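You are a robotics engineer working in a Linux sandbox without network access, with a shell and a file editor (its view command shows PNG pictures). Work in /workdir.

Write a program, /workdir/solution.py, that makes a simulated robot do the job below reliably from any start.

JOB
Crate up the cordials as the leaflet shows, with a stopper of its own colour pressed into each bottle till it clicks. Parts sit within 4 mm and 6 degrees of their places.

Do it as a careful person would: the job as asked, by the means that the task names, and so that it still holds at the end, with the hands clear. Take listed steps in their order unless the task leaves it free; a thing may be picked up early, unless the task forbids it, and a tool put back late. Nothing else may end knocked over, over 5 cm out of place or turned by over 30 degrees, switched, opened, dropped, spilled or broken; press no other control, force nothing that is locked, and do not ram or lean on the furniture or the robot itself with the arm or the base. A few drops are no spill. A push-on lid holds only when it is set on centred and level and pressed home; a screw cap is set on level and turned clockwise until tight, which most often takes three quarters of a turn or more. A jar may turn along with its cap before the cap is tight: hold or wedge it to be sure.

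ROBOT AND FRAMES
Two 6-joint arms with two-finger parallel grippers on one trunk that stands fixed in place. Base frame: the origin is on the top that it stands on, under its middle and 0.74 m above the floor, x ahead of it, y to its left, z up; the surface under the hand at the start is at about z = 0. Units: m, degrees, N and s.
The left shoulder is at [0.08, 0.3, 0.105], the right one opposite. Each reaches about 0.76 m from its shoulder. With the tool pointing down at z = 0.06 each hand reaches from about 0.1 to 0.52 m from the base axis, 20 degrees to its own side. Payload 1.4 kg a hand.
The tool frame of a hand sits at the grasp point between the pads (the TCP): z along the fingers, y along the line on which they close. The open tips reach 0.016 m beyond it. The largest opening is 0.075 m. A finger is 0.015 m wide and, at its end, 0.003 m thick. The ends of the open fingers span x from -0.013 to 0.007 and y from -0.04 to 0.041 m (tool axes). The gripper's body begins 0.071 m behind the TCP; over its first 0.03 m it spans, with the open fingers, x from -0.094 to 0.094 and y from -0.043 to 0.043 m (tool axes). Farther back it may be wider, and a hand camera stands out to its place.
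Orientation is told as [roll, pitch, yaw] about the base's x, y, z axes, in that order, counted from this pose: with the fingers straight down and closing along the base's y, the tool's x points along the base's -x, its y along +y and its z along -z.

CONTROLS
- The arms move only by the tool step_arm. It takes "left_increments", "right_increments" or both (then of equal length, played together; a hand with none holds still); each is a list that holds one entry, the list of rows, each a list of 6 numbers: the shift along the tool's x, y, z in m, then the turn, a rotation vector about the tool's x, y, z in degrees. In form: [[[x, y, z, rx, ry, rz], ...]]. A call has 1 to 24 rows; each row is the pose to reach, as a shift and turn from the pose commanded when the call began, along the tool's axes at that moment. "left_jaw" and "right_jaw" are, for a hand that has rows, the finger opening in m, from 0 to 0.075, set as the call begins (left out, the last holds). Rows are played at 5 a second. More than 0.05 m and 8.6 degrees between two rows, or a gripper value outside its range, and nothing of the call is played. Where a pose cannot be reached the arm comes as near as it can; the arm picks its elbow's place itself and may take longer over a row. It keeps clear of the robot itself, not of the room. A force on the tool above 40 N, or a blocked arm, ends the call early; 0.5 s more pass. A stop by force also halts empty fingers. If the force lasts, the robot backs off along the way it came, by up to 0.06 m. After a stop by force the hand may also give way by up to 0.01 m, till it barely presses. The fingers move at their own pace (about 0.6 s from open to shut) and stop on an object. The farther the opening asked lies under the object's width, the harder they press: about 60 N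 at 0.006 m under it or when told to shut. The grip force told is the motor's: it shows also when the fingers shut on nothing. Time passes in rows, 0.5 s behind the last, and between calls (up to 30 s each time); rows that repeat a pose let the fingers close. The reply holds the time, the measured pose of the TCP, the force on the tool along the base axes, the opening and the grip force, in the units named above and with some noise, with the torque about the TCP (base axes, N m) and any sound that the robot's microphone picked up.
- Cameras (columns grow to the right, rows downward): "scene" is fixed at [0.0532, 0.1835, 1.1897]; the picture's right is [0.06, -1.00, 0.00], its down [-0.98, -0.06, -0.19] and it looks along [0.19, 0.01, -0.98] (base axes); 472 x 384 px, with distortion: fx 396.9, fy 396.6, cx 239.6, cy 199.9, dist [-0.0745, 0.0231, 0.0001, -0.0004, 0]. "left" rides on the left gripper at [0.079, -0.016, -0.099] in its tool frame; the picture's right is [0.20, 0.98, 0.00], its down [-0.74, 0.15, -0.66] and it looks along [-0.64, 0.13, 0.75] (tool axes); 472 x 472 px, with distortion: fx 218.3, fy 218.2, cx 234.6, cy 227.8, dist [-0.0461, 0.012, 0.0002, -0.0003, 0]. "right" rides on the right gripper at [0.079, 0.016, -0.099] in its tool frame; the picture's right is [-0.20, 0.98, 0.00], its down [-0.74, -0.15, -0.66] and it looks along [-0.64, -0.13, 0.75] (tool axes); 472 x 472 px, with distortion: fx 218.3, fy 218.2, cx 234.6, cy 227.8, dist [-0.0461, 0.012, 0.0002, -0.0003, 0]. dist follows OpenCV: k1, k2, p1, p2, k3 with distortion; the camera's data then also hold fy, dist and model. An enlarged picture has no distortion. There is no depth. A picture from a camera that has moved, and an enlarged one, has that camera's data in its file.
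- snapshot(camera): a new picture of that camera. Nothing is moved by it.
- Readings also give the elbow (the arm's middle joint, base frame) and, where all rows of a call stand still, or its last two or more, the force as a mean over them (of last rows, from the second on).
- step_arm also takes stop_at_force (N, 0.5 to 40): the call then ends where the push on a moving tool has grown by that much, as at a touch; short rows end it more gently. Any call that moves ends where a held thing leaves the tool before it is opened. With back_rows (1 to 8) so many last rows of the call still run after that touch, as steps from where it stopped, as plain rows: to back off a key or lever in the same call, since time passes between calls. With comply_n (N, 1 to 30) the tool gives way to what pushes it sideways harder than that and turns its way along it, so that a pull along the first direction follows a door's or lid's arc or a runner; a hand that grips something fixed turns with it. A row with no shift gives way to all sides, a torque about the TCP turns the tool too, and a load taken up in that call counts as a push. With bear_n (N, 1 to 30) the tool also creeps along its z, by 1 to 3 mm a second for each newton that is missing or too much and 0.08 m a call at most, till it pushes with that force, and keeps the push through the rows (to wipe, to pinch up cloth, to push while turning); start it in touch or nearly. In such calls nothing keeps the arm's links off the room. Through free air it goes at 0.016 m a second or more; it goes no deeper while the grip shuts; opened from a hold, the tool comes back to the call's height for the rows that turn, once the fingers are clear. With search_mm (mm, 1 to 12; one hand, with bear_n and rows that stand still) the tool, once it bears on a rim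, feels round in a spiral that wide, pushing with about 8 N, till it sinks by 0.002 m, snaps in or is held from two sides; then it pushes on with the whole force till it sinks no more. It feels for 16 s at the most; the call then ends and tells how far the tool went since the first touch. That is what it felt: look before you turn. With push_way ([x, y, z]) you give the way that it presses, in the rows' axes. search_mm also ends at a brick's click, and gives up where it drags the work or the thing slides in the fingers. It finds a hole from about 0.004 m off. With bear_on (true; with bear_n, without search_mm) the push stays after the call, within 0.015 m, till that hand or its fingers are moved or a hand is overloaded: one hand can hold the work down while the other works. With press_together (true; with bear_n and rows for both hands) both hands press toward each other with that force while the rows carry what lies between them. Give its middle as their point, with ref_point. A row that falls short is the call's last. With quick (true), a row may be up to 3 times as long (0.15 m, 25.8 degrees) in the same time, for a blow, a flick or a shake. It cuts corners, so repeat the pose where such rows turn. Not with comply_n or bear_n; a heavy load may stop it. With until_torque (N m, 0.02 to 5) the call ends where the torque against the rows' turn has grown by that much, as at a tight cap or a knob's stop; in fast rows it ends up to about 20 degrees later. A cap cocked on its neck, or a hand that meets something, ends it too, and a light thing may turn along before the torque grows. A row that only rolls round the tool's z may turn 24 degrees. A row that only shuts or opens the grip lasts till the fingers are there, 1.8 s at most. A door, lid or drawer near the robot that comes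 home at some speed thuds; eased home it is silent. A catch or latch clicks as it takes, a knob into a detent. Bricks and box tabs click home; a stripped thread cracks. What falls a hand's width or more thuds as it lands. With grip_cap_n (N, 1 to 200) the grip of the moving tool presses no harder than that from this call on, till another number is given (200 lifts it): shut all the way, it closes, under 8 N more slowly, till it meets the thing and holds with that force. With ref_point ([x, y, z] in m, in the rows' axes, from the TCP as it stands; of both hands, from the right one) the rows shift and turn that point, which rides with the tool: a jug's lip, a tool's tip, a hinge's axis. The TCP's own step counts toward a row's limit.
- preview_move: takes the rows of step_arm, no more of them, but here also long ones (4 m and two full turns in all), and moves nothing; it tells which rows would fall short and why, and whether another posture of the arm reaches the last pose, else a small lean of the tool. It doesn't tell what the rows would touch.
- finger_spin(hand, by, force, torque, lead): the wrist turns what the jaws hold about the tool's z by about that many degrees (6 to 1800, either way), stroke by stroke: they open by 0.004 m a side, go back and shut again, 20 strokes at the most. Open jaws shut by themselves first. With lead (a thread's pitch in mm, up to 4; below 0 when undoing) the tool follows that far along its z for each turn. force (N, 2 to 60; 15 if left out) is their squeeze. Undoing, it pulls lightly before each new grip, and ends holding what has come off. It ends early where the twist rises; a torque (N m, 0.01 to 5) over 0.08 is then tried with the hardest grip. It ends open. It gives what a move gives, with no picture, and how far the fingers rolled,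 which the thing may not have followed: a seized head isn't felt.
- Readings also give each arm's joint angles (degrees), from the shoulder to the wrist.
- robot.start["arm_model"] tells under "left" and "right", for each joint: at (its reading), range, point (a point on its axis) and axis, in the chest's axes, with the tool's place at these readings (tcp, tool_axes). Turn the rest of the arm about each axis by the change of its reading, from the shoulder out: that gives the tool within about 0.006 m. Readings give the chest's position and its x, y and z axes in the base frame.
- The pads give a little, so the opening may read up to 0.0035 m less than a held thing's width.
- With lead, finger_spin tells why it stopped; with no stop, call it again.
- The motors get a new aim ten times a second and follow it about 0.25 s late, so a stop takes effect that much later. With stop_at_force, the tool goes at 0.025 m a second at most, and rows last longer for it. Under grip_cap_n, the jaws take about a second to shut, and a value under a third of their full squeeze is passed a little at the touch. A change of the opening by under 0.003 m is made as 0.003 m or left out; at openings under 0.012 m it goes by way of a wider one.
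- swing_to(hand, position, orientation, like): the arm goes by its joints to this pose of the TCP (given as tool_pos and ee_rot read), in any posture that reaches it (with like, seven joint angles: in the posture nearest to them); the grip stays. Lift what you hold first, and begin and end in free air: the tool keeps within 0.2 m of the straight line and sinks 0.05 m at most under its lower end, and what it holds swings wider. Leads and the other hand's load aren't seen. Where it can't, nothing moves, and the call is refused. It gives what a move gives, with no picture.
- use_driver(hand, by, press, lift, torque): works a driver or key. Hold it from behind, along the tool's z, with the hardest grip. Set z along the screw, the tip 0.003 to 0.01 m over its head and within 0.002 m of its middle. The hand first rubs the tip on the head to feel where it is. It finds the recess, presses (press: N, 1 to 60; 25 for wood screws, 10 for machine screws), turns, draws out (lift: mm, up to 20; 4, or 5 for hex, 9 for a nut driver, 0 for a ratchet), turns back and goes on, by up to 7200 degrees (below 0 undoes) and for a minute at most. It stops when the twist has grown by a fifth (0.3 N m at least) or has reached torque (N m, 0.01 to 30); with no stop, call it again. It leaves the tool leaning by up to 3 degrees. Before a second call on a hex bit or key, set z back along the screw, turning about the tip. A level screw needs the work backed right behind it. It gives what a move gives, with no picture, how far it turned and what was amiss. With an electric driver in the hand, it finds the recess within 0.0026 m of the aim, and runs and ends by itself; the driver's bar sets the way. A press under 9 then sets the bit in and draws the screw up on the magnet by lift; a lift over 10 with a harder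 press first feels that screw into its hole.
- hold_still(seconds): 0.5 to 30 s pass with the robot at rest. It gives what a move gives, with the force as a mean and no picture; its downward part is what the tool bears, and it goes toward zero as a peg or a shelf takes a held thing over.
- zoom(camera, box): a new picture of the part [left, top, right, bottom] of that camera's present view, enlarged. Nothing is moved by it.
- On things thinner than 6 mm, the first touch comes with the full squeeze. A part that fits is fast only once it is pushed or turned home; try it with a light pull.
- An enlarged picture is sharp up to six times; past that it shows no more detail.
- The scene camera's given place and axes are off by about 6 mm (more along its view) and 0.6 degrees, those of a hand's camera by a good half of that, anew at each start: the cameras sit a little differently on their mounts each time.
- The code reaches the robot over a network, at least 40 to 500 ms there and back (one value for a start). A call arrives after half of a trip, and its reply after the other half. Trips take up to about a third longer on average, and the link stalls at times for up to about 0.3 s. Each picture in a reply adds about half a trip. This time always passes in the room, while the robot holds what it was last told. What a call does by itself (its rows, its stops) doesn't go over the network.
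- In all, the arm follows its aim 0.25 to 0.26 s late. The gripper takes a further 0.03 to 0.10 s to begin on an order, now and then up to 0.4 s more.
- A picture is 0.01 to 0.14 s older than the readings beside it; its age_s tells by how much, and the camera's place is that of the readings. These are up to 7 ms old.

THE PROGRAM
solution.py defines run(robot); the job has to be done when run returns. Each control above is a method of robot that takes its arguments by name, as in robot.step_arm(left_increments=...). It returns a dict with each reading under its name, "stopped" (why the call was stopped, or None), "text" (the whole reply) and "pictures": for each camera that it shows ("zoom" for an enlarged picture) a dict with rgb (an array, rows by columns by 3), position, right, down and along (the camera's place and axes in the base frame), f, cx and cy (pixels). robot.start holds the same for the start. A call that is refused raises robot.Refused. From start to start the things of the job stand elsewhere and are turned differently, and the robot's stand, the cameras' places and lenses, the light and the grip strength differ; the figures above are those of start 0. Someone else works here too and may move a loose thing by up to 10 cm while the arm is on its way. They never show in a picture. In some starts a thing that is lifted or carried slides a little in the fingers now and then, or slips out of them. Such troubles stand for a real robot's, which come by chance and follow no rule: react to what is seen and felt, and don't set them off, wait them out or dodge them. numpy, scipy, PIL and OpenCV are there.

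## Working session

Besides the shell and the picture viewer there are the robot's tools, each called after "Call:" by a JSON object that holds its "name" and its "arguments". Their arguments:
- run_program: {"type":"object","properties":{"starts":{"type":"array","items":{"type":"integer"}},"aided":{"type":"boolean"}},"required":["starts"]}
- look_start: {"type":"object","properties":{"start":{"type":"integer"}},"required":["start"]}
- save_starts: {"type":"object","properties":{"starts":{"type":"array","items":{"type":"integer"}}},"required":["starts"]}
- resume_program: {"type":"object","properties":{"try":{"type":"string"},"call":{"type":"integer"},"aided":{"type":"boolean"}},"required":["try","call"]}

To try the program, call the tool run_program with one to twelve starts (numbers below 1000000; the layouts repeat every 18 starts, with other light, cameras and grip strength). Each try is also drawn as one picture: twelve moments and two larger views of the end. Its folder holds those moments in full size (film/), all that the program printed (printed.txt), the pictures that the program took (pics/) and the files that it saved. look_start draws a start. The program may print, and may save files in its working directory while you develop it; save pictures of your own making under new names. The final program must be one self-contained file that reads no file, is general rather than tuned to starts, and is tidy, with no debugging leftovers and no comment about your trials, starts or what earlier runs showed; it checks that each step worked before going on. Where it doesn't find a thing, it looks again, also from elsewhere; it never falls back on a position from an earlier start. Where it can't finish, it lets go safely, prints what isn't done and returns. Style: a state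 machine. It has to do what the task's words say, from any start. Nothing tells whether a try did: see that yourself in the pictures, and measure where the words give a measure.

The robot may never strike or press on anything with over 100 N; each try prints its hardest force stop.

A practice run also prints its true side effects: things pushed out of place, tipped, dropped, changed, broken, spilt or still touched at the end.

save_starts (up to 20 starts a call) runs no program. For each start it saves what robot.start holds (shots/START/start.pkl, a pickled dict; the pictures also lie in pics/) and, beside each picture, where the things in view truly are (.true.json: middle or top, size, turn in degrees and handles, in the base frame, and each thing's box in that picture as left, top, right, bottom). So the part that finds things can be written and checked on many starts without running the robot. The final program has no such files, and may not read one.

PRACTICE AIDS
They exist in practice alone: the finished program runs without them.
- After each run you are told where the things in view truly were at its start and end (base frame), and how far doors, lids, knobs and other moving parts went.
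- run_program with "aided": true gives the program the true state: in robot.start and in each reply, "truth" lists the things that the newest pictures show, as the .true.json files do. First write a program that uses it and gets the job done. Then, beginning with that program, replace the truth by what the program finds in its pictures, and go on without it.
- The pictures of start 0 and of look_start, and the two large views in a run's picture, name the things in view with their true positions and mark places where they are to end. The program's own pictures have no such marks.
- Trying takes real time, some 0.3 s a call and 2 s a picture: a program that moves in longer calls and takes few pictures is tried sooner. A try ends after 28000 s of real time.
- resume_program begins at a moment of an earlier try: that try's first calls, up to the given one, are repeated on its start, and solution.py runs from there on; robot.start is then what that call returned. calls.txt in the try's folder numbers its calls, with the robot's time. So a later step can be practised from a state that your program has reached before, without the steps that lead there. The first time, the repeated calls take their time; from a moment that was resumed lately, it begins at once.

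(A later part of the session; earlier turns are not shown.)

```bash
cd /workdir; cat src/plan.py; cat src/look.py
```

```text
from look import *

# ---------------------------------------------------------------- choosing how to move a thing

HOVER = 0.035


class Hold:
    """A way to hold a thing: a point of it, which lies so far down the pads, and the lean of the tool against it."""

    def __init__(self, point, depth, lean, width, gap, price=0.0, heading=0, roll=0):
        self.point, self.width, self.opening = np.array(point, float), width, min(width + 2 * gap, 0.075)
        self.tool = tool_pose(point, heading * DEG, lean * DEG) @ turn(0, roll * DEG) @ pose((-PAD_MIDDLE, 0, -depth))
        self.price, self.presses = price + (min(abs(lean), 60) / 45) ** 2, abs(lean) < 56


def holds_for(thing):
    """The holds of a thing, and the turns about its own z that leave it the same."""
    shape, leans = thing.shape, (-40, -25, -12, 0, 10, 20, 28, 36, 44, 52, 60)
    if isinstance(shape, Crate):
        walls = [((0, s * 0.061, 0.074), 0.008, 0) for s in (-1, 1)]
        walls += [((s * 0.0915, y, 0.074), 0.01, 90) for s in (-1, 1) for y in (-0.028, 0.028)]
        return [Hold(point, -0.002, lean, width, 0.01, 0, heading + flip)
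                for point, width, heading in walls for flip in (0, 180) for lean in leans], np.zeros(1)
    if isinstance(shape, Divider):
        places = (0, -0.058, 0.058) if shape.half > 0.07 else (-0.022, 0.022, -0.034, 0.034)
        return [Hold((x, 0, shape.height - down), 0, lean, 0.004, 0.009, 12 * abs(x))
                for x in places for down in (0.006, 0.02) for lean in leans], np.array([0, np.pi])
    if isinstance(shape, Bottle):
        holds = [Hold((0, 0, 0.153), 0, lean, 0.028, 0.014) for lean in leans + (70, 80)]
        holds += [Hold((0, 0, 0.085), 0.002, lean, 0.052, 0.012, 1) for lean in (-75, 55, 64, 73, 90, 105, 120)]
    else:
        holds = [Hold((0, 0, 0.0145), FINGER_END - 0.007, 0, 0.029, 0.007, 4, roll=roll) for roll in (-90, 90)]
        for lean in leans + (-55, -70, -90, -110, -122, -135, -155, 70, 80, 90, 102, 115, 128, 140, 155, 180):
            beyond = 0.007 * abs(np.cos(lean * DEG)) + 0.01 * abs(np.sin(lean * DEG))
            height = shape.plug + 0.0005 + beyond if abs(lean) <= 60 else 0.022 if abs(lean) < 120 else 0.026 - beyond
            holds.append(Hold((0, 0, height), FINGER_END - 0.007, lean, 0.03, 0.011))
    return holds, np.arange(36) * np.pi / 18


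class Spot:
    """A pose for a thing, counted from what bears it there. On its way down the thing meets guides at the entries."""

    def __init__(self, local, bearer=None, entries=(0.014,), price=0.0):
        self.local, self.bearer, self.entries, self.price = local, bearer, entries, price
        self.rise = entries[0] + 0.006

    @property
    def pose(self):
        return self.bearer.pose @ self.local if self.bearer else self.local

    @property
    def in_neck(self):
        return self.bearer is not None and self.bearer.kind == "bottle"


def spot_of(thing):
    """The spot where a thing is now."""
    in_crate = thing.bearer is not None and thing.bearer.kind == "crate"
    return Spot(thing.place.value, thing.bearer, (Divider.height if in_crate else 0.015,))


class Leg:
    """One arm takes a thing from one spot to another. At each, the hold is turned about the thing's z."""

    def __init__(self, thing, way, source, target, turns, price):
        self.thing, (self.arm, self.hold), self.source, self.target = thing, way, source, target
        self.taking, self.setting, self.price = *turn(2, turns), price
        self.slant, self.planned, self.failures = np.eye(4), source.pose, 0

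    @property
    def finishes(self):
        """A stopper that is held at a steep lean is only set in. It is pressed in a second leg."""
        return not self.target.in_neck or self.hold.presses or self.source.in_neck


class Planner:
    """Finds the cheapest chain of legs that brings a thing to its goal, by way of free spots on the table."""
    LEG_PRICE = 3.0

    def __init__(self, rig, thing, to_come=()):
        self.rig, self.thing = rig, thing
        self.holds, self.spins = holds_for(thing)
        self.others = [other for other in rig.known() if not other.rides_on(thing)]
        self.spaces = {arm: Space(arm, self.others, rig.fixed_balls(arm), rig.FAR_X) for arm in rig.arms.values()}
        for space in self.spaces.values():
            space.obstacles += to_come

    @cached_property
    def ways(self):
        return [(arm, hold) for arm in self.spaces for hold in self.holds if self.fits(arm, hold)]

    def fits(self, arm, hold):
        """Whether the hand, but for its fingers, keeps off the thing that it holds, and all of it off what rides on that."""
        balls = moved_balls(self.thing.pose @ hold.tool, hand_balls(arm.hand, hold.opening))
        palm = balls[:len(PALM_BALLS) + len(CAMERA_BALLS)]
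        return all(part.gap(palm if part is self.thing else balls) > 0.003
                   for part in self.rig.known() if part.rides_on(self.thing))

    def own_price(self, arm, hold):
        """A way of holding costs more for each failure with one like it."""
        return hold.price + 1.5 * sum(arm is tried and np.abs(hold.tool - like.tool).max() < 0.22
                                      for tried, like in self.thing.failed_ways)

    def prices(self, arm, hold, spot):
        """The price of having the tool at a spot, for each turn of the hold about the thing."""
        space, tools = self.spaces[arm], spot.pose @ turn(2, self.spins) @ hold.tool
        again = self.LEG_PRICE * (1 + (self.thing.bearer is spot.bearer)) * (spot.in_neck and not hold.presses)
        Q = space.solve(lifted(tools[:, None], np.array([0, 0.3, 1]) * max(spot.rise, HOVER)))
        prices, ok = np.full(len(tools), np.inf), ~np.isnan(Q).any((1, 2))
        if ok.any():
            Q = Q[ok]
            room = space.clearance(Q.reshape(-1, 6), hand_balls(arm.hand, hold.opening)).reshape(-1, 3).min(1)
            strain = np.maximum(1 - space.slack(Q).min(1) / (12 * DEG), 0) ** 2
            awkward = 0.5 * Q[:, 0, 4] ** 2 + 0.1 * Q[:, 0, 5] ** 2
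            prices[ok] = np.where(room > 0.001, 4 * np.maximum(1 - room / 0.014, 0) ** 2 + 4 * strain + awkward, np.inf)
        return prices + again

    def table(self, spot):
        """Prices for each way of holding (rows) and each turn (columns)."""
        return np.array([self.prices(*way, spot) for way in self.ways])

    def room(self, T):
        """How near the thing would come to any other at this pose."""
        balls = moved_balls(T, self.thing.shape.balls)
        return min(other.gap(balls) for other in self.others)

    def free_spots(self, count, rests):
        """Spots on the table with room about them."""
        rng, spots = self.rig.rng, []
        sides = np.clip([other.middle[1] for other in self.others] + [-0.38, 0.38], -0.5, 0.5)
        for _ in range(40 * count if rests else 0):
            T = flat_pose(rng.uniform(0.14, 0.52), rng.uniform(sides.min(), sides.max()), rng.uniform(-np.pi, np.pi))
            T = T @ rests[len(spots) % len(rests)]
            room = self.room(T)
            inside = any(other.kind in ("crate", "rack") and norm((other.pose - T)[:2, 3]) < 0.1 for other in self.others)
            if room > 0.025 and not inside:
                spots.append(Spot(T, price=self.LEG_PRICE + 2 * max(1 - room / 0.07, 0)))
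            if len(spots) == count:
                break
        return spots

    def first_leg(self, goal):
        """The first leg of the cheapest chain, or None. Its price is that of the whole chain."""
        source, spots, tables = spot_of(self.thing), [goal], [self.table(goal)]
        if np.isinf(tables[0]).all():
            return None
        start, own = self.table(source), np.array([self.own_price(*way) for way in self.ways])
        rests = self.thing.shape.rests[:2 if source.pose[2, 2] < 0.9 else 1]
        for batch in range(5):
            least = np.array([table.min(1) for table in tables])
            onward = np.r_[0, np.full(len(spots) - 1, np.inf)]
            for _ in range(3):
                by_way = (least + onward[:, None]).min(0) + own
                onward[1:] = (least + by_way).min(1)[1:] + [spot.price for spot in spots[1:]]
            totals = start.min(1) + own + least + onward[:, None]
            if totals.min() < 5 + 3 * batch or not rests or np.isinf(start).all():
                break
            more = self.free_spots(12, rests)
            spots, tables = spots + more, tables + [self.table(spot) for spot in more]
        if np.isinf(totals.min()):
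            return None
        k, way = np.unravel_index(totals.argmin(), totals.shape)
        turns = self.spins[[start[way].argmin(), tables[k][way].argmin()]]
        return Leg(self.thing, self.ways[way], source, spots[k], turns, totals.min())

    def redirect(self, leg, spots):
        """Aims a leg at the cheapest of these spots, for the thing as it truly lies in the fingers.

        Where it must, the thing comes down a little aslant. Returns whether there is a way.
        """
        hold, tool, angles, prices = copy(leg.hold), inv(self.thing.place.value), (0, 2, -2, 4, -4), []
        slants = [pose(R=rot(tool[:3, 1] * angle * DEG)) for angle in angles]
        for angle, slant in zip(angles, slants):
            hold.tool = slant @ tool
            prices.append([self.prices(leg.arm, hold, spot) + spot.price + 1.5 * abs(angle) for spot in spots])
        if np.isinf(prices).all():
            return False
        i, k, spin = np.unravel_index(np.argmin(prices), np.shape(prices))
        leg.target, leg.setting, leg.slant = spots[k], turn(2, self.spins[spin]), slants[i]
        return True
from survey import *

# ---------------------------------------------------------------- getting about and looking

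HOME = np.radians([0, -15, -25, -15, 0, 0])
ABOVE_BOTTLES, ABOVE_ALL = 0.2, 0.29


def sample_points(thing):
    """A few points spread over a thing's outside."""
    corners = np.concatenate([solid.corners for solid in thing.shape.solids])
    return apply(thing.pose, corners[::max(len(corners) // 12, 1)])


class Pilot:
    """Takes the arms from place to place through free air."""

    def __init__(self, rig):
        self.rig = rig

    def space(self, arm, floor=0.0, robot_balls=None):
        things = [thing for thing in self.rig.known() if not (arm.load and thing.rides_on(arm.load))]
        robot_balls = np.r_[self.rig.stand_balls(), self.rig.other(arm).balls()] if robot_balls is None else robot_balls
        return Space(arm, things, robot_balls, self.rig.FAR_X, floor)

    def ascent(self, arm, q, height):
        """Postures from q straight up, the tool leaning out as far as it must, till the hand is above a height."""
        space, T, path, extra = self.space(arm), forward(arm.foot.value, q), [q], 0.0
        while (arm_balls(link_frames(space.foot, path[-1]), arm.on_tool())[BASE_COUNT:] @ [0, 0, 1, -1]).min() < height:
            T, leans = lifted(T, 0.02), extra + np.arange(0, 14) * DEG
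            Q = space.solve(pose(T[:3, 3]) @ turn(2, q[0]) @ turn(1, -leans) @ turn(2, -q[0]) @ pose(R=T[:3, :3]))
            if np.isnan(Q).all():
                break
            k = np.isnan(Q[:, 0]).argmin()
            extra = leans[k]
            path.append(Q[k])

    def rise(self, arm):
        """Lifts a hand clear of all that may stand on the table, before any of it is known."""
        path = self.ascent(arm, arm.joints, ABOVE_ALL)
        if len(path) > 1:
            arm.follow(path, 0.02)

    def overhead(self, arm, q):
        """A posture over q that is clear of the bottles, as far as there is room."""
        path = self.ascent(arm, q, ABOVE_BOTTLES)
        room = self.space(arm).clearance(path, arm.on_tool())
        return path[np.flatnonzero(room >= min(room[0], 0.02))[-1]]

    def route(self, arm, q, jaw=None, floor=0.0):
        upright = arm.load.place.value[:3, :3] @ arm.load.pose[2, :3] if arm.load and self.keeps_level(arm, q) else None
        for margin, effort in ((0.025, 60), (0.014, 300), (0.009, 700))[:2 if floor else 3]:
            router = Router(self.space(arm, floor), arm.on_tool(jaw or 0.0), self.rig.rng, upright, margin)
            path = router.route(arm.joints, q, effort)
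            if path is not None:
                return path
            upright = upright if arm.load and arm.load.kind == "bottle" else None
        return None

    @staticmethod
    def keeps_level(arm, q):
        """Whether what the arm holds is to stay as it is against the vertical."""
        return forward(arm.foot.value, q)[2, :3] @ arm.pose[2, :3] > np.cos(12 * DEG)

    def go(self, arm, q, jaw=None):
        path, other = self.route(arm, q, jaw), self.rig.other(arm)
        if path is None and other.load is None:
            aside = self.route(other, HOME + np.eye(6)[0] * SIDE[other.hand] * 50 * DEG)
            if aside is not None:
                other.follow(aside)
                path = self.route(arm, q, jaw)
        if path is None:
            raise Trouble(f"the {arm.hand} arm finds no free way")
        arm.follow(path, 0.025 if arm.load else 0.04, jaw)
        if norm(arm.miss(forward(arm.foot.value, q), UP * 0)) > 0.02:
            arm.regain()
            raise Trouble(f"the {arm.hand} arm has not arrived")

    def climb(self, arm):
        """Takes an empty hand straight up over the bottles, as far as there is room."""
        path = self.ascent(arm, arm.joints, ABOVE_BOTTLES)
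        room = self.space(arm).clearance(path, arm.on_tool())
        path = path[:(room < min(room[0], 0.008) - 0.001).argmax() or None]
        if len(path) > 1:
            arm.follow(path, 0.04)

    def fly(self, arm, q, jaw=None):
        self.climb(arm)
        self.go(arm, q, jaw)


class Lookout:
    """Puts the cameras where they see what matters, and holds the belief against their pictures."""

    def __init__(self, rig, pilot, survey):
        self.rig, self.pilot, self.survey = rig, pilot, survey
        self.fixes = dict.fromkeys(HANDS, 0)

    def high_postures(self, arm, floor, count, robot_balls=None):
        """Free postures at random."""
        Q = self.rig.rng.uniform(np.radians([-115, -60, -55, -100, -50, -80]), np.radians([115, 70, 45, -8, 50, 80]), (count, 6))
        Q[:, 0] = Q[:, 0] * 0.85 - 15 * DEG * SIDE[arm.hand]
        Q[:, 3] = np.clip(self.rig.rng.uniform(-75, 25, count) * DEG - Q[:, 1] - Q[:, 2], -120 * DEG, -8 * DEG)
        space = self.pilot.space(arm, floor, robot_balls)
        return Q[(space.slack(Q) > 0) & (space.clearance(Q, hand_balls(arm.hand, 0.075)) >= space.NEAR)]

    def shade(self, arm, Q, X):
        """For each posture: which points the arm would hide from the scene camera."""
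        balls = arm_balls(link_frames(arm.foot.value, Q), PALM_BALLS[::3] + [0, 0, 0, 0.025])
        return np.array([behind_balls(self.rig.scene.value[:3, 3], X, b) for b in balls])

    def sight(self, arm, Q, X, balls):
        """For each posture: how near its camera would see each point, as one over the distance."""
        lens, own = self.rig.lenses[arm.hand], moved_balls(inv(arm.mount.value), finger_balls(0.075)[::2] * [1, 1, 1, 1.5])
        cameras, seen = forward(arm.foot.value, Q) @ arm.mount.value, []
        for C, Y in zip(cameras, apply(inv(cameras), X)):
            ok = (Y[:, 2] > 0.12) & lens.shows(lens.project(Y), 25)
            if ok.any():
                ok[ok] = ~behind_balls(np.zeros(3), Y[ok], own) & ~behind_balls(C[:3, 3], X[ok], balls)
            seen.append(ok / np.maximum(norm(Y), 0.25))
        return np.array(seen)

    def uncover(self, arm):
        """Moves an arm to where it hides the least from the scene camera."""
        grid = np.meshgrid(range(-120, 121, 15), (-45, -30, -15, 0), (-40, -20, 0, 20))
        swivel, shoulder, elbow = (angles.ravel() * DEG for angles in grid)
        Q = np.c_[swivel, shoulder, elbow, np.clip(-60 * DEG - shoulder - elbow, -2, -0.15), np.zeros((len(swivel), 2))]
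        Q = Q[self.pilot.space(arm, ABOVE_ALL - 0.02).clearance(Q, arm.on_tool()) > 0.025]
        if len(Q):
            hides = self.shade(arm, Q, TABLE_POINTS) @ self.survey.chances / self.survey.chances.sum()
            routes = (self.pilot.route(arm, q, floor=self.floor) for q in Q[np.argsort(hides + 0.01 * travel(Q - arm.joints))[:4]])
            path = next((path for path in routes if path is not None), None)
            if path is not None:
                arm.follow(path, 0.04)

    @property
    def floor(self):
        """The height over which no thing can be in the way that has not been found."""
        return (ABOVE_BOTTLES if self.survey.leaflet.found else ABOVE_ALL - 0.02) - 0.02

    def tour(self, arm, count):
        """Looks at the table from postures that are unlike each other, which also tells the errors of the arm."""
        rig, survey = self.rig, self.survey
        Q = self.high_postures(arm, self.floor + 0.02, 4000)
        apart, balls = np.full(len(Q), 1.0), rig.other(arm).balls()
        for _ in range(count if len(Q) else 0):
            things = [thing for thing in rig.known() if thing.kind not in ("leaflet", "rack")]
            X, weights = [thing.middle for thing in things], [1 + 4 * (thing in survey.unproven) for thing in things]
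            if survey.missing():
                X += list(TABLE_POINTS[rig.rng.choice(len(TABLE_POINTS), 30, p=survey.chances / survey.chances.sum())])
                weights += [0.5 if self.fixes[arm.hand] < 3 else 2] * 30
            worth = self.sight(arm, Q, np.array(X), balls) @ weights
            k = np.argmax(np.sqrt(worth / (worth.max() + 1e-9)) * apart - 0.05 * travel(Q - arm.joints))
            apart = np.minimum(apart, norm((Q - Q[k]) * [0.8, 0.8, 0.8, 0.8, 1, 0.7]))
            path = self.pilot.route(arm, Q[k], floor=self.floor)
            if path is not None:
                arm.follow(path, 0.04)
                paints = self.watch(rig.picture(arm.hand), arm.hand)
                if paints and survey.missing():
                    survey.search(paints)

    def hunt(self):
        """Looks for all that is missing, with the scene camera and with those of the free hands."""
        survey, arms = self.survey, [arm for arm in self.rig.arms.values() if not arm.load]
        sought = set(survey.missing())
        for attempt in range(5):
            if attempt == 3:
                survey.refuted.clear()
            for step in (self.pilot.climb, self.uncover):
                for arm in arms:
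                    step(arm)
            survey.search(self.watch(survey.whole_scene(), "scene"))
            for arm in arms:
                if self.fixes[arm.hand] < 5 or survey.missing() or survey.unproven and attempt:
                    self.tour(arm, 3 if self.fixes[arm.hand] >= 5 else 7)
            for thing in survey.loose():
                if thing.found and thing in sought and survey.likenesses(thing):
                    self.check(thing)
                if thing.flavour and thing in survey.unproven and attempt == 1:
                    survey.lose(thing)
            sought = set(survey.missing())
            if not sought and min(self.fixes.values()) >= 5 and (attempt or not survey.unproven.intersection(survey.loose())):
                return

    def stand_by(self, arm, busy, X, also):
        """Posts an arm clear of the other one's busy postures, with its camera on the points X."""
        other, stand = self.rig.other(arm), self.rig.stand_balls()
        balls = arm_balls(link_frames(other.foot.value, busy), PALM_BALLS[::3] + [0, 0, 0, 0.025])
        Q = self.high_postures(arm, ABOVE_BOTTLES - 0.02, 2500, stand)
        if self.pilot.space(arm, ABOVE_BOTTLES - 0.04, stand).clearance(arm.joints[None], arm.on_tool())[0] > 0.015:
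            Q = np.r_[[arm.joints], Q]
        if not len(Q):
            raise Trouble(f"the {arm.hand} arm finds no room")
        own = arm_balls(link_frames(arm.foot.value, Q), hand_balls(arm.hand, 0.075)[::4])[:, FIXED_COUNT:]
        gaps = np.min([ball_gaps(own, posed).min(1) for posed in balls], 0) + 0.015 * (travel(Q - arm.joints) < 0.001)
        Q = Q[gaps >= min(0.075, gaps.max() - 0.008)]
        rays = unit(X.mean(0) - (forward(arm.foot.value, Q) @ arm.mount.value)[:, :3, 3])
        across = norm(np.cross(rays, unit(X.mean(0) - self.rig.scene.value[:3, 3])))
        worth = np.sqrt(self.sight(arm, Q, X, balls[-1]).mean(1) / 3) * (0.4 + 0.6 * across) * (rays[:, 2] < -0.2)
        Q, worth = Q[worth >= np.sort(worth)[-80:][0]], worth[worth >= np.sort(worth)[-80:][0]]
        worth -= self.shade(arm, Q, X).mean(1) + 0.3 * self.shade(arm, Q, also).mean(1)
        q = Q[np.argmax(worth + 0.15 * (travel(Q - arm.joints) < 0.001))]
        if travel(q - arm.joints) > 0.001:
            self.pilot.fly(arm, q, 0.075)

    def verdict(self, thing, outlines, paints):
        """Whether a view bears a thing's pose out (1), gainsays it (-1) or can't tell (0)."""
        def judged(value, low, high):
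            return int(value > high) - int(value < low)

        parts, votes = [thing] if thing.flavour else self.survey.family(thing), 0
        for part in parts:
            if part.flavour:
                seen, match = paints.agreement(part, self.rig.known(), self.rig.balls())
                samples = len(outlines[part].edge) if part in outlines else 0
                edges = np.clip(3 * (outlines[part].support - 0.3), -0.4, 0.6) if samples > 25 else 0
                if seen > 0.25:
                    votes += judged(match + edges, -0.2, 0.2)
                elif part is thing and samples > 40:
                    votes += judged(edges, -0.35, 0.1)
        wood = np.concatenate([outlines[part].trust for part in parts if part in outlines and not part.flavour] + [[]])
        return int(np.sign(votes + (2 * judged(wood.mean(), 0.3, 0.45) if len(wood) > 15 else 0)))

    def watch(self, view, camera):
        """Holds the loose things against a wide view. Returns its paints, unless the camera could not be placed."""
        rig, survey, saved = self.rig, self.survey, self.rig.belief.save()
        outlines, paints = rig.fit(view), Paints(view, rig)
        verdicts = {thing: self.verdict(thing, outlines, paints) for thing in survey.loose() if thing.found}
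        if camera in HANDS and sum(verdicts.values()) < (2 if self.fixes[camera] < 3 else 0):
            rig.belief.restore(saved)
            paints = None
            if self.fixes[camera] < 5:
                return None
        elif camera in HANDS:
            self.fixes[camera] += 1
            survey.unproven -= {thing for thing, verdict in verdicts.items() if verdict > 0}
        for thing, verdict in verdicts.items():
            if verdict < 0:
                self.check(thing)
        return paints

    def check(self, thing):
        """Takes a closer look at a loose thing, and loses it where that does not bear it out."""
        verdicts = self.look([thing], [name for name in CAMERAS if self.fixes.get(name, 1)], thorough=True)[thing]
        if min(verdicts, default=0) < 0 and sum(verdicts) < (thing in self.survey.unproven):
            self.survey.lose(thing)

    def all_in_place(self, cameras):
        """Whether the loose things still are where they were."""
        missing = len(self.survey.missing())
        for name in cameras:
            self.watch(self.rig.picture(name), name)
        return len(self.survey.missing()) == missing

    def close_views(self, things, cameras, X):
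        rig, views = self.rig, []
        for name in cameras:
            lens = rig.lenses[name]
            ahead = X[apply(inv(lens.camera()[0]), X)[:, 2] > 0.03]
            shown = [len(Outline(lens, part, rig.known(), rig.balls()).edge) for thing in things for part in self.survey.family(thing)]
            if len(ahead) and max(shown) >= 6:
                views.append(rig.picture_of(name, (ahead[:, None] + corners(*[(-0.014, 0.014)] * 3)).reshape(-1, 3)))
        return views

    def better_pose(self, thing, views, fits, thorough):
        """A pose, beyond the doubt that there was, which the views bear out clearly better; or None."""
        def merit(trust):
            return (trust - 0.25).sum()

        trust = np.concatenate([o.trust for outlines in fits for t, o in outlines.items() if t.rides_on(thing)] + [[0]])
        guesses = [(T, 0.3) for T in self.survey.likenesses(thing)] if thorough else []
        if thing.bearer in self.rig.arms.values() and trust.mean() < (0.5 if thing.flavour else 0.66):
            guesses += [(thing.pose, scale) for scale in (1, 1.5, 2, 3)]
        elif trust.mean() < 0.6:
            guesses += [(thing.pose, 1)]
        trials = [self.survey.trial(thing, T, scale, views) for T, scale in guesses]
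        best, T = max(trials, key=lambda trial: merit(trial[0]), default=(trust, None))
        return T if merit(best) > max(1.2 * merit(trust), 0) + 3 else None

    def look(self, things, cameras, X=None, thorough=False):
        """Fits the belief to enlarged pictures of some things. Returns the verdicts on each and on what bears it."""
        rig, X = self.rig, np.concatenate([sample_points(thing) for thing in things]) if X is None else X
        views = self.close_views(things, cameras, X)
        things = list(dict.fromkeys([thing.root for thing in things] + things))
        for thing in things:
            thing.loosen(0.15)
        saved, fits = rig.belief.save(), [rig.fit(view) for view in views]
        for thing in things:
            T = self.better_pose(thing, views, fits, thorough)
            if T is not None:
                T = inv(thing.bearer.pose) @ T if thing.bearer else T
                rig.belief.restore(saved)
                self.survey.suppose(thing, thing.bearer.pose @ T if thing.bearer else T, 0.5)
                saved, fits = rig.belief.save(), [rig.fit(view) for view in views]
        paints = [Paints(view, rig) for view in views]
        return {thing: [self.verdict(thing, *shown) for shown in zip(fits, paints)] for thing in things}
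```

```bash
cd /workdir; cat src/rig.py; cat src/survey.py | sed -n 1,400p | grep -n "def " ; cat src/belief.py
```

```text
from space import *

# ---------------------------------------------------------------- driving the arms


class Trouble(Exception):
    """A step did not work as meant."""


class Drive(Arm):
    """Moves an arm. A joint trails its aim by its friction, so the aim runs that far ahead of where it should be."""
    FRICTION = np.radians([0.14, 0.18, 0.26, 0.15, 0.24, 0.22])
    FRICTION_PER_TORQUE = np.radians([0, 0.05, 0.05, 0.24, 0.24, 0.24])
    STIFFNESS = np.array([80, 80, 80, 10, 10, 10.0])

    def __init__(self, rig, hand):
        super().__init__(rig.belief, hand, rig.robot.start)
        self.rig, self.aim, self.way, self.bias = rig, self.reading.copy(), np.zeros(6), np.zeros(6)
        self.held_width = 0.0

    def read(self, reply):
        T = pose(reply[self.hand + "_tool_pos"], from_rpy(reply[self.hand + "_ee_rot"]))
        q = inverse(self.nominal_foot, T)
        if np.isnan(q).any():
            q = np.radians((np.delete(reply[self.hand + "_joint angles"], 2) - READING_ZERO) * READING_SIGN[self.hand])
        self.take_reading(q)
        self.jaw = reply[self.hand + "_grip_width"]

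    @property
    def lost_load(self):
        return self.load is not None and self.jaw < 0.45 * self.held_width

    def sag(self, q):
        """How far the aim must lie off a reading to bear the load and to push."""
        return -self.load_torques(link_frames(self.nominal_foot, q + self.zero.value)) / self.STIFFNESS

    def aim_for(self, q):
        friction = self.FRICTION + self.FRICTION_PER_TORQUE * np.abs(self.torques(q))
        return np.clip(q + self.sag(q) + self.bias + self.way * friction, LOWEST, HIGHEST)

    def send(self, aims, jaw=None):
        """Plays one row for each aim."""
        while len(aims):
            poses = inv(forward(self.nominal_foot, self.aim)) @ forward(self.nominal_foot, np.array(aims[:24]))
            rows = [untwist(T) for T in poses]
            count = next((k for k, row in enumerate(rows) if norm(row[3:]) > 2.4), len(rows))
            rows = [[float(v) for v in np.r_[row[:3], row[3:] / DEG]] for row in rows[:count]]
            grip = {} if jaw is None else {self.hand + "_jaw": float(jaw)}
            for aim in aims[:count]:
                rest = aims[count - 1] - aim
                self.trail = np.where(np.abs(rest) > 1.5 * DEG, np.sign(rest), self.trail)
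            reply = self.rig.call("step_arm", **{self.hand + "_increments": [rows]}, **grip)
            self.aim, aims, jaw = aims[count - 1], aims[count:], None
            if reply["stopped"] or "out of reach" in reply["text"]:
                for arm in self.rig.arms.values():
                    if arm is self or f"{arm.hand} hand" in str(reply["stopped"]):
                        arm.regain()
                raise Trouble(f"the {self.hand} arm was stopped")
            if self.lost_load:
                raise Trouble(f"the {self.load.name} has slipped out")

    def regain(self):
        """Makes the aim known again after a stop, by sending the arm to where it is."""
        self.aim, self.way, self.bias, self.push = self.reading, np.zeros(6), np.zeros(6), 0.0
        aim = np.clip(self.reading + self.sag(self.reading) * (not self.lost_load), LOWEST, HIGHEST)
        T, like = forward(self.nominal_foot, aim), aim / DEG * READING_SIGN[self.hand] + READING_ZERO
        self.rig.call("swing_to", hand=self.hand, position=[float(v) for v in T[:3, 3]], orientation=to_rpy(T[:3, :3]),
                      like=[float(v) for v in np.insert(like, 2, 0)])
        self.aim = aim

    def follow(self, path, stride=0.035, jaw=None, learn=0.5, push=None):
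        """Goes along a path of true postures, gently at both ends, while the downward push changes to a new value."""
        push = self.push if push is None else push
        lengths = np.r_[0, np.cumsum(np.maximum(travel(np.diff(path, axis=0)), 1e-9))]
        count = int(np.ceil(max(lengths[-1] / stride + 0.5, abs(push - self.push) / 3)))
        shares = np.convolve(np.ones(count), [0.25, 0.5, 0.25]) if count > 1 else np.array([0.7, 0.3])
        marks = np.unique(np.r_[np.cumsum(shares) / shares.sum() * lengths[-1], lengths[1:-1]])
        postures = np.array([np.interp(marks, lengths, joint) for joint in np.transpose(path)]).T
        aims, last = [], self.reading
        for joints, self.push in zip(postures, np.interp(marks, lengths[[0, -1]], [self.push, push])):
            q = self.unbent(joints)
            moves = np.abs(q - last) > 0.04 * DEG
            self.way, last = np.where(moves, np.sign(q - last), self.way), np.where(moves, q, last)
            aims.append(self.aim_for(q))
        aims, self.push = self.within_row_limits(aims), push
        self.send(aims + aims[-1:], jaw)
        self.bias = self.bias + learn * np.clip(q - self.reading, -0.7 * DEG, 0.7 * DEG)

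    def pulse(self, T, peak):
        """Pushes down ever harder at a pose and eases off again, all in one call."""
        joints, ramp, aims = self.posture_for(T), np.linspace(self.push, peak, 12), []
        if np.isnan(joints).any():
            joints = self.joints
        for self.push in np.r_[ramp[1:], peak, ramp[::-1]]:
            aims.append(self.aim_for(self.unbent(joints)))
        self.send(self.within_row_limits(aims))

    def within_row_limits(self, aims):
        rows, last = [], self.aim
        for aim in aims:
            step = untwist(inv(forward(self.nominal_foot, last)) @ forward(self.nominal_foot, aim))
            rows += list(np.linspace(last, aim, int(max(norm(step[:3]) / 0.045, norm(step[3:]) / (7.5 * DEG))) + 2)[1:])
            last = aim
        return rows

    def posture_for(self, T):
        return inverse(self.foot.value, T @ inv(self.wobble.value))

    def glide(self, T, stride=0.012, **options):
        """Takes the tool along a straight line to a pose."""
        start = self.pose
        step = untwist(inv(start) @ T)
        shares = np.linspace(0, 1, int(norm(step[:3]) / 0.02) + 2)
        path = self.posture_for(start @ np.array([twist(step * share) for share in shares]))
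        if np.isnan(path).any():
            raise Trouble(f"the {self.hand} arm is too short")
        self.follow(path, stride, **options)

    def miss(self, T, points):
        """How far points that ride on the tool are from where they would be with the tool at T."""
        return apply(self.pose, points) - apply(T, points)

    def settle(self, T, points=np.zeros((1, 3)), tolerance=0.0008):
        """Corrects the aim till these points on the tool are where they should be. Height counts for less."""
        for _ in range(5):
            if norm(self.miss(T, points) * [1, 1, 0.4]).max() < tolerance:
                break
            self.glide(T)

    def grip(self, jaw):
        self.send([self.aim] * 5, jaw)

    def let_go(self, jaw):
        """Opens the fingers, once what they hold bears its own weight."""
        if self.load and not self.lost_load:
            self.glide(self.pose, learn=0, push=9.81 * self.load.shape.mass)
        self.load, self.push = None, 0.0
        self.grip(jaw)

    def on_tool(self, jaw=0.0):
        """Balls of the hand, as open as it is or is to be, and of what it holds."""
        balls = hand_balls(self.hand, max(jaw, self.jaw))
        return np.r_[balls, moved_balls(self.load.place.value, self.load.shape.balls)] if self.load else balls


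class Rig:
    """The robot: both arms, the cameras, and the things that they have found."""
    FAR_X = 0.78

    def __init__(self, robot):
        self.robot, self.belief, self.rng = robot, Belief(), np.random.default_rng(0)
        self.arms = {hand: Drive(self, hand) for hand in HANDS}
        self.lenses = {name: View(robot.start["pictures"][name], None) for name in CAMERAS}
        self.scene = Estimate(self.belief, camera_pose(robot.start["pictures"]["scene"]),
                              np.array([0.006, 0.006, 0.01, 0.011, 0.011, 0.011]))
        for name, lens in self.lenses.items():
            lens.rgb, lens.camera = None, self.arms[name].camera if name in HANDS else self.scene.mounted
        self.things, self.heard, self.woods = [], "", {}

    def call(self, name, **arguments):
        try:
            reply = getattr(self.robot, name)(**arguments)
        except self.robot.Refused as refusal:
            raise Trouble(f"{name} was refused: {refusal}") from refusal
        if "left_tool_pos" in reply:
            for arm in self.arms.values():
                arm.read(reply)
        self.heard += str(reply.get("heard") or "")
        return reply

    def stand_balls(self):
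        shift = np.mean([(arm.foot.value - arm.nominal_foot)[:, 3] for arm in self.arms.values()], 0)
        return np.concatenate([POLE_BALLS + shift] + [moved_balls(arm.foot.value, FOOT_BALLS) for arm in self.arms.values()])

    def balls(self):
        return np.concatenate([arm.balls() for arm in self.arms.values()] + [self.stand_balls()])

    def fixed_balls(self, arm):
        """The parts of the robot that are in an arm's way wherever the other arm is."""
        return np.r_[self.stand_balls(), self.other(arm).balls()[:len(LINK_BALLS[0])]]

    def other(self, arm):
        return self.arms[OTHER[arm.hand]]

    def known(self):
        return [thing for thing in self.things if thing.known]

    def picture(self, name, middle=None, half=None):
        """A view from a camera: whole, or enlarged about a pixel."""
        lens = self.lenses[name]
        if middle is None:
            picture = self.call("snapshot", camera=name)["pictures"][name]
        else:
            half = np.clip(half, lens.size[0] / 12, lens.size[0] / 2) * lens.size / lens.size[0]
            middle = np.clip(middle, half, lens.size - half)
            frame = [int(round(v)) for v in np.r_[middle - half, middle + half]]
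            picture = self.call("zoom", camera=name, box=frame)["pictures"]["zoom"]
        if name in HANDS:
            arm = self.arms[name]
            q = inverse(arm.nominal_foot, camera_pose(picture) @ inv(arm.nominal_mount))
            arm.take_reading(np.where(np.isnan(q), arm.reading, q))
        return View(picture, lens.camera)

    def picture_of(self, name, points):
        """A view from a camera, enlarged to just hold these points."""
        lens = self.lenses[name]
        uv = np.clip(lens.pixels(points), 0, lens.size)
        least = lens.size[0] / 2 * lens.focal[0] / norm(points.mean(0) - lens.camera()[0][:3, 3]) / 4000
        half = max(((uv.max(0) - uv.min(0)) * lens.size[0] / lens.size).max() / 2 + 4, least)
        return self.picture(name) if half > lens.size[0] * 0.42 else self.picture(name, (uv.max(0) + uv.min(0)) / 2, half)

    def fit(self, view, wanted=None, search=True):
        wanted = wanted or [thing for thing in self.known() if thing.kind not in ("leaflet", "rack")]
        outlines = fit_view(self.belief, view, wanted, self.known(), self.balls, self.rng, search)
        return {outline.thing: outline for outline in outlines}
9:def stitched(tiles):
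26:    def __init__(self, view, balls):
35:    def strike(self, thing, grown=0.004):
43:    def at(self, image, uv):
47:    def sample(self, image, uv):
55:    def __init__(self, view, rig):
74:    def judge(self, thing, poses):
89:    def agreement(self, thing, things, balls):
102:    def search(self, thing, rest, rng):
130:    def __init__(self, paints):
135:    def pixels(self, z):
142:    def level(self, z, change):
150:    def paper(self, z):
157:    def channel(self, z, change, way):
169:    def search(self, marks, count=4):
195:    def __init__(self, rig):
209:    def loose(self):
215:    def missing(self):
218:    def lose(self, thing):
226:    def family(self, thing):
229:    def whole_scene(self):
238:    def suppose(thing, T, scale):
242:    def trial(self, thing, T, scale, views):
252:    def likenesses(thing):
263:    def accept(self, thing, T, view):
274:    def vacant(self, thing, T):
282:    def find_furniture(self, thing, paints):
297:    def guesses(self, thing, paints):
304:    def find_painted(self, things, paints):
319:    def search(self, paints):
from shapes import *

# ---------------------------------------------------------------- what is believed
# One Kalman filter holds the errors of the arms and cameras and the poses of all things.


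class Belief:
    SIZE = 210

    def __init__(self):
        self.covariance, self.estimates = np.zeros((self.SIZE, self.SIZE)), []

    def values(self):
        return [e.value for e in self.estimates]

    def shift(self, values, change):
        """Sets every estimate to its entry in values plus its part of the change."""
        for e, value in zip(self.estimates, values):
            e.value = value + change[e.rows] if value.ndim == 1 else value @ twist(change[e.rows])

    def save(self):
        return self.values(), self.covariance.copy()

    def restore(self, saved):
        self.covariance = saved[1].copy()
        self.shift(saved[0], np.zeros(self.SIZE))


class Estimate:
    """Six numbers of the filter: a vector, or a pose whose error is counted in its own frame."""

    def __init__(self, belief, value, sigmas):
        self.belief, self.rows = belief, slice(6 * len(belief.estimates), 6 * len(belief.estimates) + 6)
        belief.estimates.append(self)
        self.reset(value, sigmas)

    def fade(self, kept):
        self.belief.covariance[self.rows] *= kept
        self.belief.covariance[:, self.rows] *= kept

    def loosen(self, sigmas, frame=np.eye(4)):
        A = adjoint(frame) * sigmas
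        self.belief.covariance[self.rows, self.rows] += A @ A.T

    def reset(self, value, sigmas, frame=np.eye(4)):
        self.value = np.array(value, float)
        self.fade(0)
        self.loosen(sigmas, frame)

    def mounted(self, T=np.eye(4), jacobian=None):
        """This pose on top of another, and how it moves (in the base frame) with the filter's errors."""
        T = T @ self.value
        jacobian = np.zeros((6, Belief.SIZE)) if jacobian is None else jacobian.copy()
        jacobian[:, self.rows] += adjoint(T)
        return T, jacobian


class Thing:
    """A thing of the job. Its pose is counted from what bears it: the table (None), another thing or an arm."""

    def __init__(self, belief, kind, shape, flavour=None):
        self.kind, self.shape, self.flavour = kind, shape, flavour
        self.name = f"{flavour} {kind}" if flavour else kind
        self.place, self.bearer = Estimate(belief, np.eye(4), 0), None
        self.found, self.seated, self.failed_ways = False, False, []

    @property
    def known(self):
        return self.found and (self.bearer is None or self.bearer.known)

    @property
    def root(self):
        return self.bearer.root if isinstance(self.bearer, Thing) else self

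    def rides_on(self, other):
        return self is other or isinstance(self.bearer, Thing) and self.bearer.rides_on(other)

    def frame(self):
        return self.place.mounted(*self.bearer.frame()) if self.bearer else self.place.mounted()

    @property
    def pose(self):
        return self.bearer.pose @ self.place.value if self.bearer else self.place.value

    @property
    def middle(self):
        return apply(self.pose, UP * self.shape.height / 2)

    def gap(self, balls):
        return (self.shape.distance(apply(inv(self.pose), balls[:, :3])) - balls[:, 3]).min()

    def put(self, T, sigmas, bearer=None, about=None):
        """Takes a new pose; the sigmas are counted in the frame `about`, else level, where the thing rests."""
        about = pose(apply(T, UP * self.shape.height / 2 * (T[2, 2] < 0.9))) if about is None else about
        self.place.reset(inv(bearer.pose) @ T if bearer else T, sigmas, inv(T) @ about)
        self.bearer, self.found = bearer, True

    def seat(self, height):
        """From now on the thing is taken to stand upright at this height on what bears it."""
        x, y, _ = apply(self.place.value, UP * self.shape.height / 2)
        self.put(self.bearer.pose @ flat_pose(x, y, yaw_of(self.place.value), height), 0, self.bearer)
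        self.seated = True
        self.loosen(0.7)

    def loosen(self, scale):
        """Allows for a shift that was not seen: a slide in the fingers, play in its place, a push over the table."""
        frame = self.pose
        if isinstance(self.bearer, Arm):
            frame, sigmas = self.bearer.pose, spread([0.004, 0.0003, 0.004], np.radians([0.7, 6, 0.7]))
        elif self.seated:
            sigmas = spread([0.0015, 0.0015, 0], np.radians([0, 0, 1]))
        elif self.bearer:
            sigmas = spread([0.0015, 0.0015, 0.003], np.radians([2, 2, 1]))
        elif frame[2, 2] > 0.9:
            sigmas = spread([0.008, 0.008, 0], np.radians([0, 0, 4]))
        else:
            frame, sigmas = pose(self.middle), spread([0.008, 0.008, 0.0005], np.radians([3, 3, 15]))
        self.place.loosen(sigmas * scale, inv(self.pose) @ frame)


class Arm:
    """Where an arm truly is, given what its motors read."""
    FLEX = np.radians([0, 0.03, 0.19, 0.25, 0.9, 0])
    PLAY = np.radians([0.13, 0.02, 0.01, 0.02, 0.05, 0.08])
    WOBBLE = spread(0.0004, 0.08 * DEG)
    known = True

    def __init__(self, belief, hand, start):
        self.hand, self.nominal_foot = hand, flat_pose(0.06, 0.3 * SIDE[hand])
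        tool = pose(start[hand + "_tool_pos"], from_rpy(start[hand + "_ee_rot"]))
        self.nominal_mount = inv(tool) @ camera_pose(start["pictures"][hand])
        self.foot = Estimate(belief, self.nominal_foot, np.array([0.006, 0.006, 0.003, 0.012, 0.012, 0.002]))
        self.zero = Estimate(belief, np.zeros(6), np.radians([1.5, 1.5, 2, 2.5, 3, 2.5]))
        self.flex = Estimate(belief, self.FLEX, self.FLEX * 0.5)
        self.play = Estimate(belief, self.PLAY, self.PLAY * 0.4)
        self.wobble = Estimate(belief, np.eye(4), self.WOBBLE)
        self.mount = Estimate(belief, self.nominal_mount, spread(0.0035, 0.35 * DEG))
        self.reading, self.trail = inverse(self.nominal_foot, tool), np.zeros(6)
        self.jaw, self.load, self.push = start[hand + "_grip_width"], None, 0.0

    def take_reading(self, q):
        change = q - self.reading
        self.trail = np.clip(self.trail + change / self.PLAY, -1, 1)
        kept = np.exp(-np.abs(change).max() / 0.3)
        self.wobble.value = twist(untwist(self.wobble.value) * kept)
        self.wobble.fade(kept)
        self.wobble.loosen(self.WOBBLE * np.sqrt(1 - kept ** 2))
        self.reading = q

    def load_torques(self, frames):
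        """Torques from the weight of what is held, and from pushing it straight down on to something."""
        if self.load is None:
            return np.zeros(6)
        middle = apply(frames[6] @ self.load.place.value, UP * self.load.shape.height * 0.4)
        pads = apply(frames[6], (PAD_MIDDLE, 0, 0.009 * (self.load.kind == "stopper")))
        return joint_torques(frames, middle, -9.81 * self.load.shape.mass * UP) + joint_torques(frames, pads, self.push * UP)

    def torques(self, q):
        frames = link_frames(self.nominal_foot, q + self.zero.value)
        return weight_torques(frames) + self.load_torques(frames)

    def bent(self, q):
        """The true joint angles at a reading."""
        return q + self.zero.value + self.flex.value * self.torques(q) - self.play.value * self.trail

    def unbent(self, joints):
        """The reading at which the true joint angles are these."""
        q = joints - self.zero.value
        return q + joints - self.bent(q)

    @property
    def joints(self):
        return self.bent(self.reading)

    @property
    def pose(self):
        return forward(self.foot.value, self.joints) @ self.wobble.value

    def frame(self):
        foot, jacobian = self.foot.mounted()
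        frames = link_frames(foot, self.joints)
        twists = joint_twists(frames)
        jacobian[:, self.zero.rows] = twists
        jacobian[:, self.flex.rows] = twists * self.torques(self.reading)
        jacobian[:, self.play.rows] = -twists * self.trail
        return self.wobble.mounted(frames[6], jacobian)

    def balls(self):
        frames = link_frames(self.foot.value, self.joints)
        frames[6] = frames[6] @ self.wobble.value
        return arm_balls(frames, hand_balls(self.hand, self.jaw))

    def camera(self):
        return self.mount.mounted(*self.frame())


def camera_pose(picture):
    return pose(picture["position"], orthonormal(np.array([picture[k] for k in ("right", "down", "along")]).T))
```

```bash
cd /workdir; cat tmp/ck.py; cat lg; cat tmp/ed1.py; cat build.py
```

```text
import sys,os,io,zlib,glob; sys.path.insert(0,'/workdir')
from dev import *
import job as J
from job import *
np.set_printoptions(precision=3,suppress=True,linewidth=190)
class _U(pickle.Unpickler):
    def persistent_load(s,n): return getattr(J,n)
def load(run,n):
    fs=sorted(glob.glob('/workdir/runs/%s/ck/*.pkl'%run)); fn=[f for f in fs if int(f[-8:-4])<=n][-1]
    name,b=pickle.load(open(fn,"rb")); j=_U(io.BytesIO(zlib.decompress(b))).load()
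    for t in j.rig.things: t.__dict__.setdefault("seated",False); t.__dict__.setdefault("failed_ways",[])
    if j.leg: j.leg.__dict__.setdefault("slant",np.eye(4))
    return j
#!/bin/bash
# lg run a b
awk -v a=$2 -v b=$3 '$1>=a&&$1<=b' runs/$1/log.txt | cut -c1-5,12-170 | sed 's/  */ /g'
import re
def sub(fn,a,b,n=1):
    s=open(fn).read(); assert s.count(a)>=1,(fn,a); assert n==0 or s.count(a)==n,(fn,a,s.count(a)); open(fn,'w').write(s.replace(a,b))
if __name__=='__main__':
    sub('src/shapes.py','0.074, 0.01, 0.123','0.074, 0.008, 0.123')
    sub('src/shapes.py','pitch, row, mass = 0.059, 0.0295, 0.3','pitch, row, mass = 0.059, 0.0295, 0.0')
    sub('src/shapes.py','mass, body, neck, lip = 0.25, 0.026, 0.013, 0.0142','mass = 0.38')
    sub('src/shapes.py','mass, plug, head = 0.008, 0.015, 0.015','mass, plug = 0.008, 0.015')
    f='src/belief.py'
    sub(f,'''else value @ twist(change[e.rows])

''','''else value @ twist(change[e.rows])

    def save(self):
        return self.values(), self.covariance.copy()

    def restore(self, saved):
        self.covariance = saved[1].copy()
        self.shift(saved[0], np.zeros(self.SIZE))

''')
    sub(f,'''        self.bearer, self.found = bearer, True

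''','''        self.bearer, self.found = bearer, True

    def loosen(self, scale):
        """Allows for a shift that was not seen: a slide in the fingers, play in its place, a push over the table."""
        frame = self.pose
        if isinstance(self.bearer, Arm):
            frame, sigmas = self.bearer.pose, spread([0.004, 0.0003, 0.004], np.radians([0.7, 6, 0.7]))
        elif self.bearer:
            sigmas = spread([0.0015, 0.0015, 0.003], np.radians([2, 2, 1]))
        elif frame[2, 2] > 0.9:
            sigmas = spread([0.008, 0.008, 0], np.radians([0, 0, 4]))
        else:
            frame, sigmas = pose(self.middle), spread([0.008, 0.008, 0.0005], np.radians([3, 3, 15]))
        self.place.loosen(sigmas * scale, inv(self.pose) @ frame)

''')
    sub(f,'''    def rides_on(self, other):''','''    @property
    def root(self):
        return self.bearer.root if isinstance(self.bearer, Thing) else self

    def rides_on(self, other):''')
    sub(f,'self.jaw, self.load, self.payload = start[hand + "_grip_width"], None, 0.0','self.jaw, self.load, self.push = start[hand + "_grip_width"], None, 0.0')
    sub(f,'''    def payload_torques(self, frames):
        if self.load is None:
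            return np.zeros(6)
        middle = apply(frames[6] @ self.load.place.value, UP * self.load.shape.height * 0.4)
        return joint_torques(frames, middle, -9.81 * self.load.shape.mass * UP)

    def torques(self, q):
        frames = link_frames(self.nominal_foot, q + self.zero.value)
        return weight_torques(frames) + self.payload_torques(frames)
''','''    def load_torques(self, frames):
        """Torques from the weight of what is held, and from pushing it straight down on to something."""
        if self.load is None:
            return np.zeros(6)
        middle = apply(frames[6] @ self.load.place.value, UP * self.load.shape.height * 0.4)
        return joint_torques(frames, middle, (self.push - 9.81 * self.load.shape.mass) * UP)

    def torques(self, q):
        frames = link_frames(self.nominal_foot, q + self.zero.value)
        return weight_torques(frames) + self.load_torques(frames)
''')
import sys,re
mods=sys.argv[1].split(',') if len(sys.argv)>1 and sys.argv[1] else None
order='geom kin shapes belief vision space rig survey look plan job'.split()
files=[f'src/{m}.py' for m in (mods or order)]+sys.argv[2:]
out=''
for f in files:
    s=open(f).read()
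    s=re.sub(r'^from (%s) import \*\n+'%'|'.join(order),'',s,flags=re.M)
    out+=('\n\n' if out else '')+s.strip('\n')+'\n'
open('solution.py','w').write(out); print(len(out.splitlines()),'lines')
```

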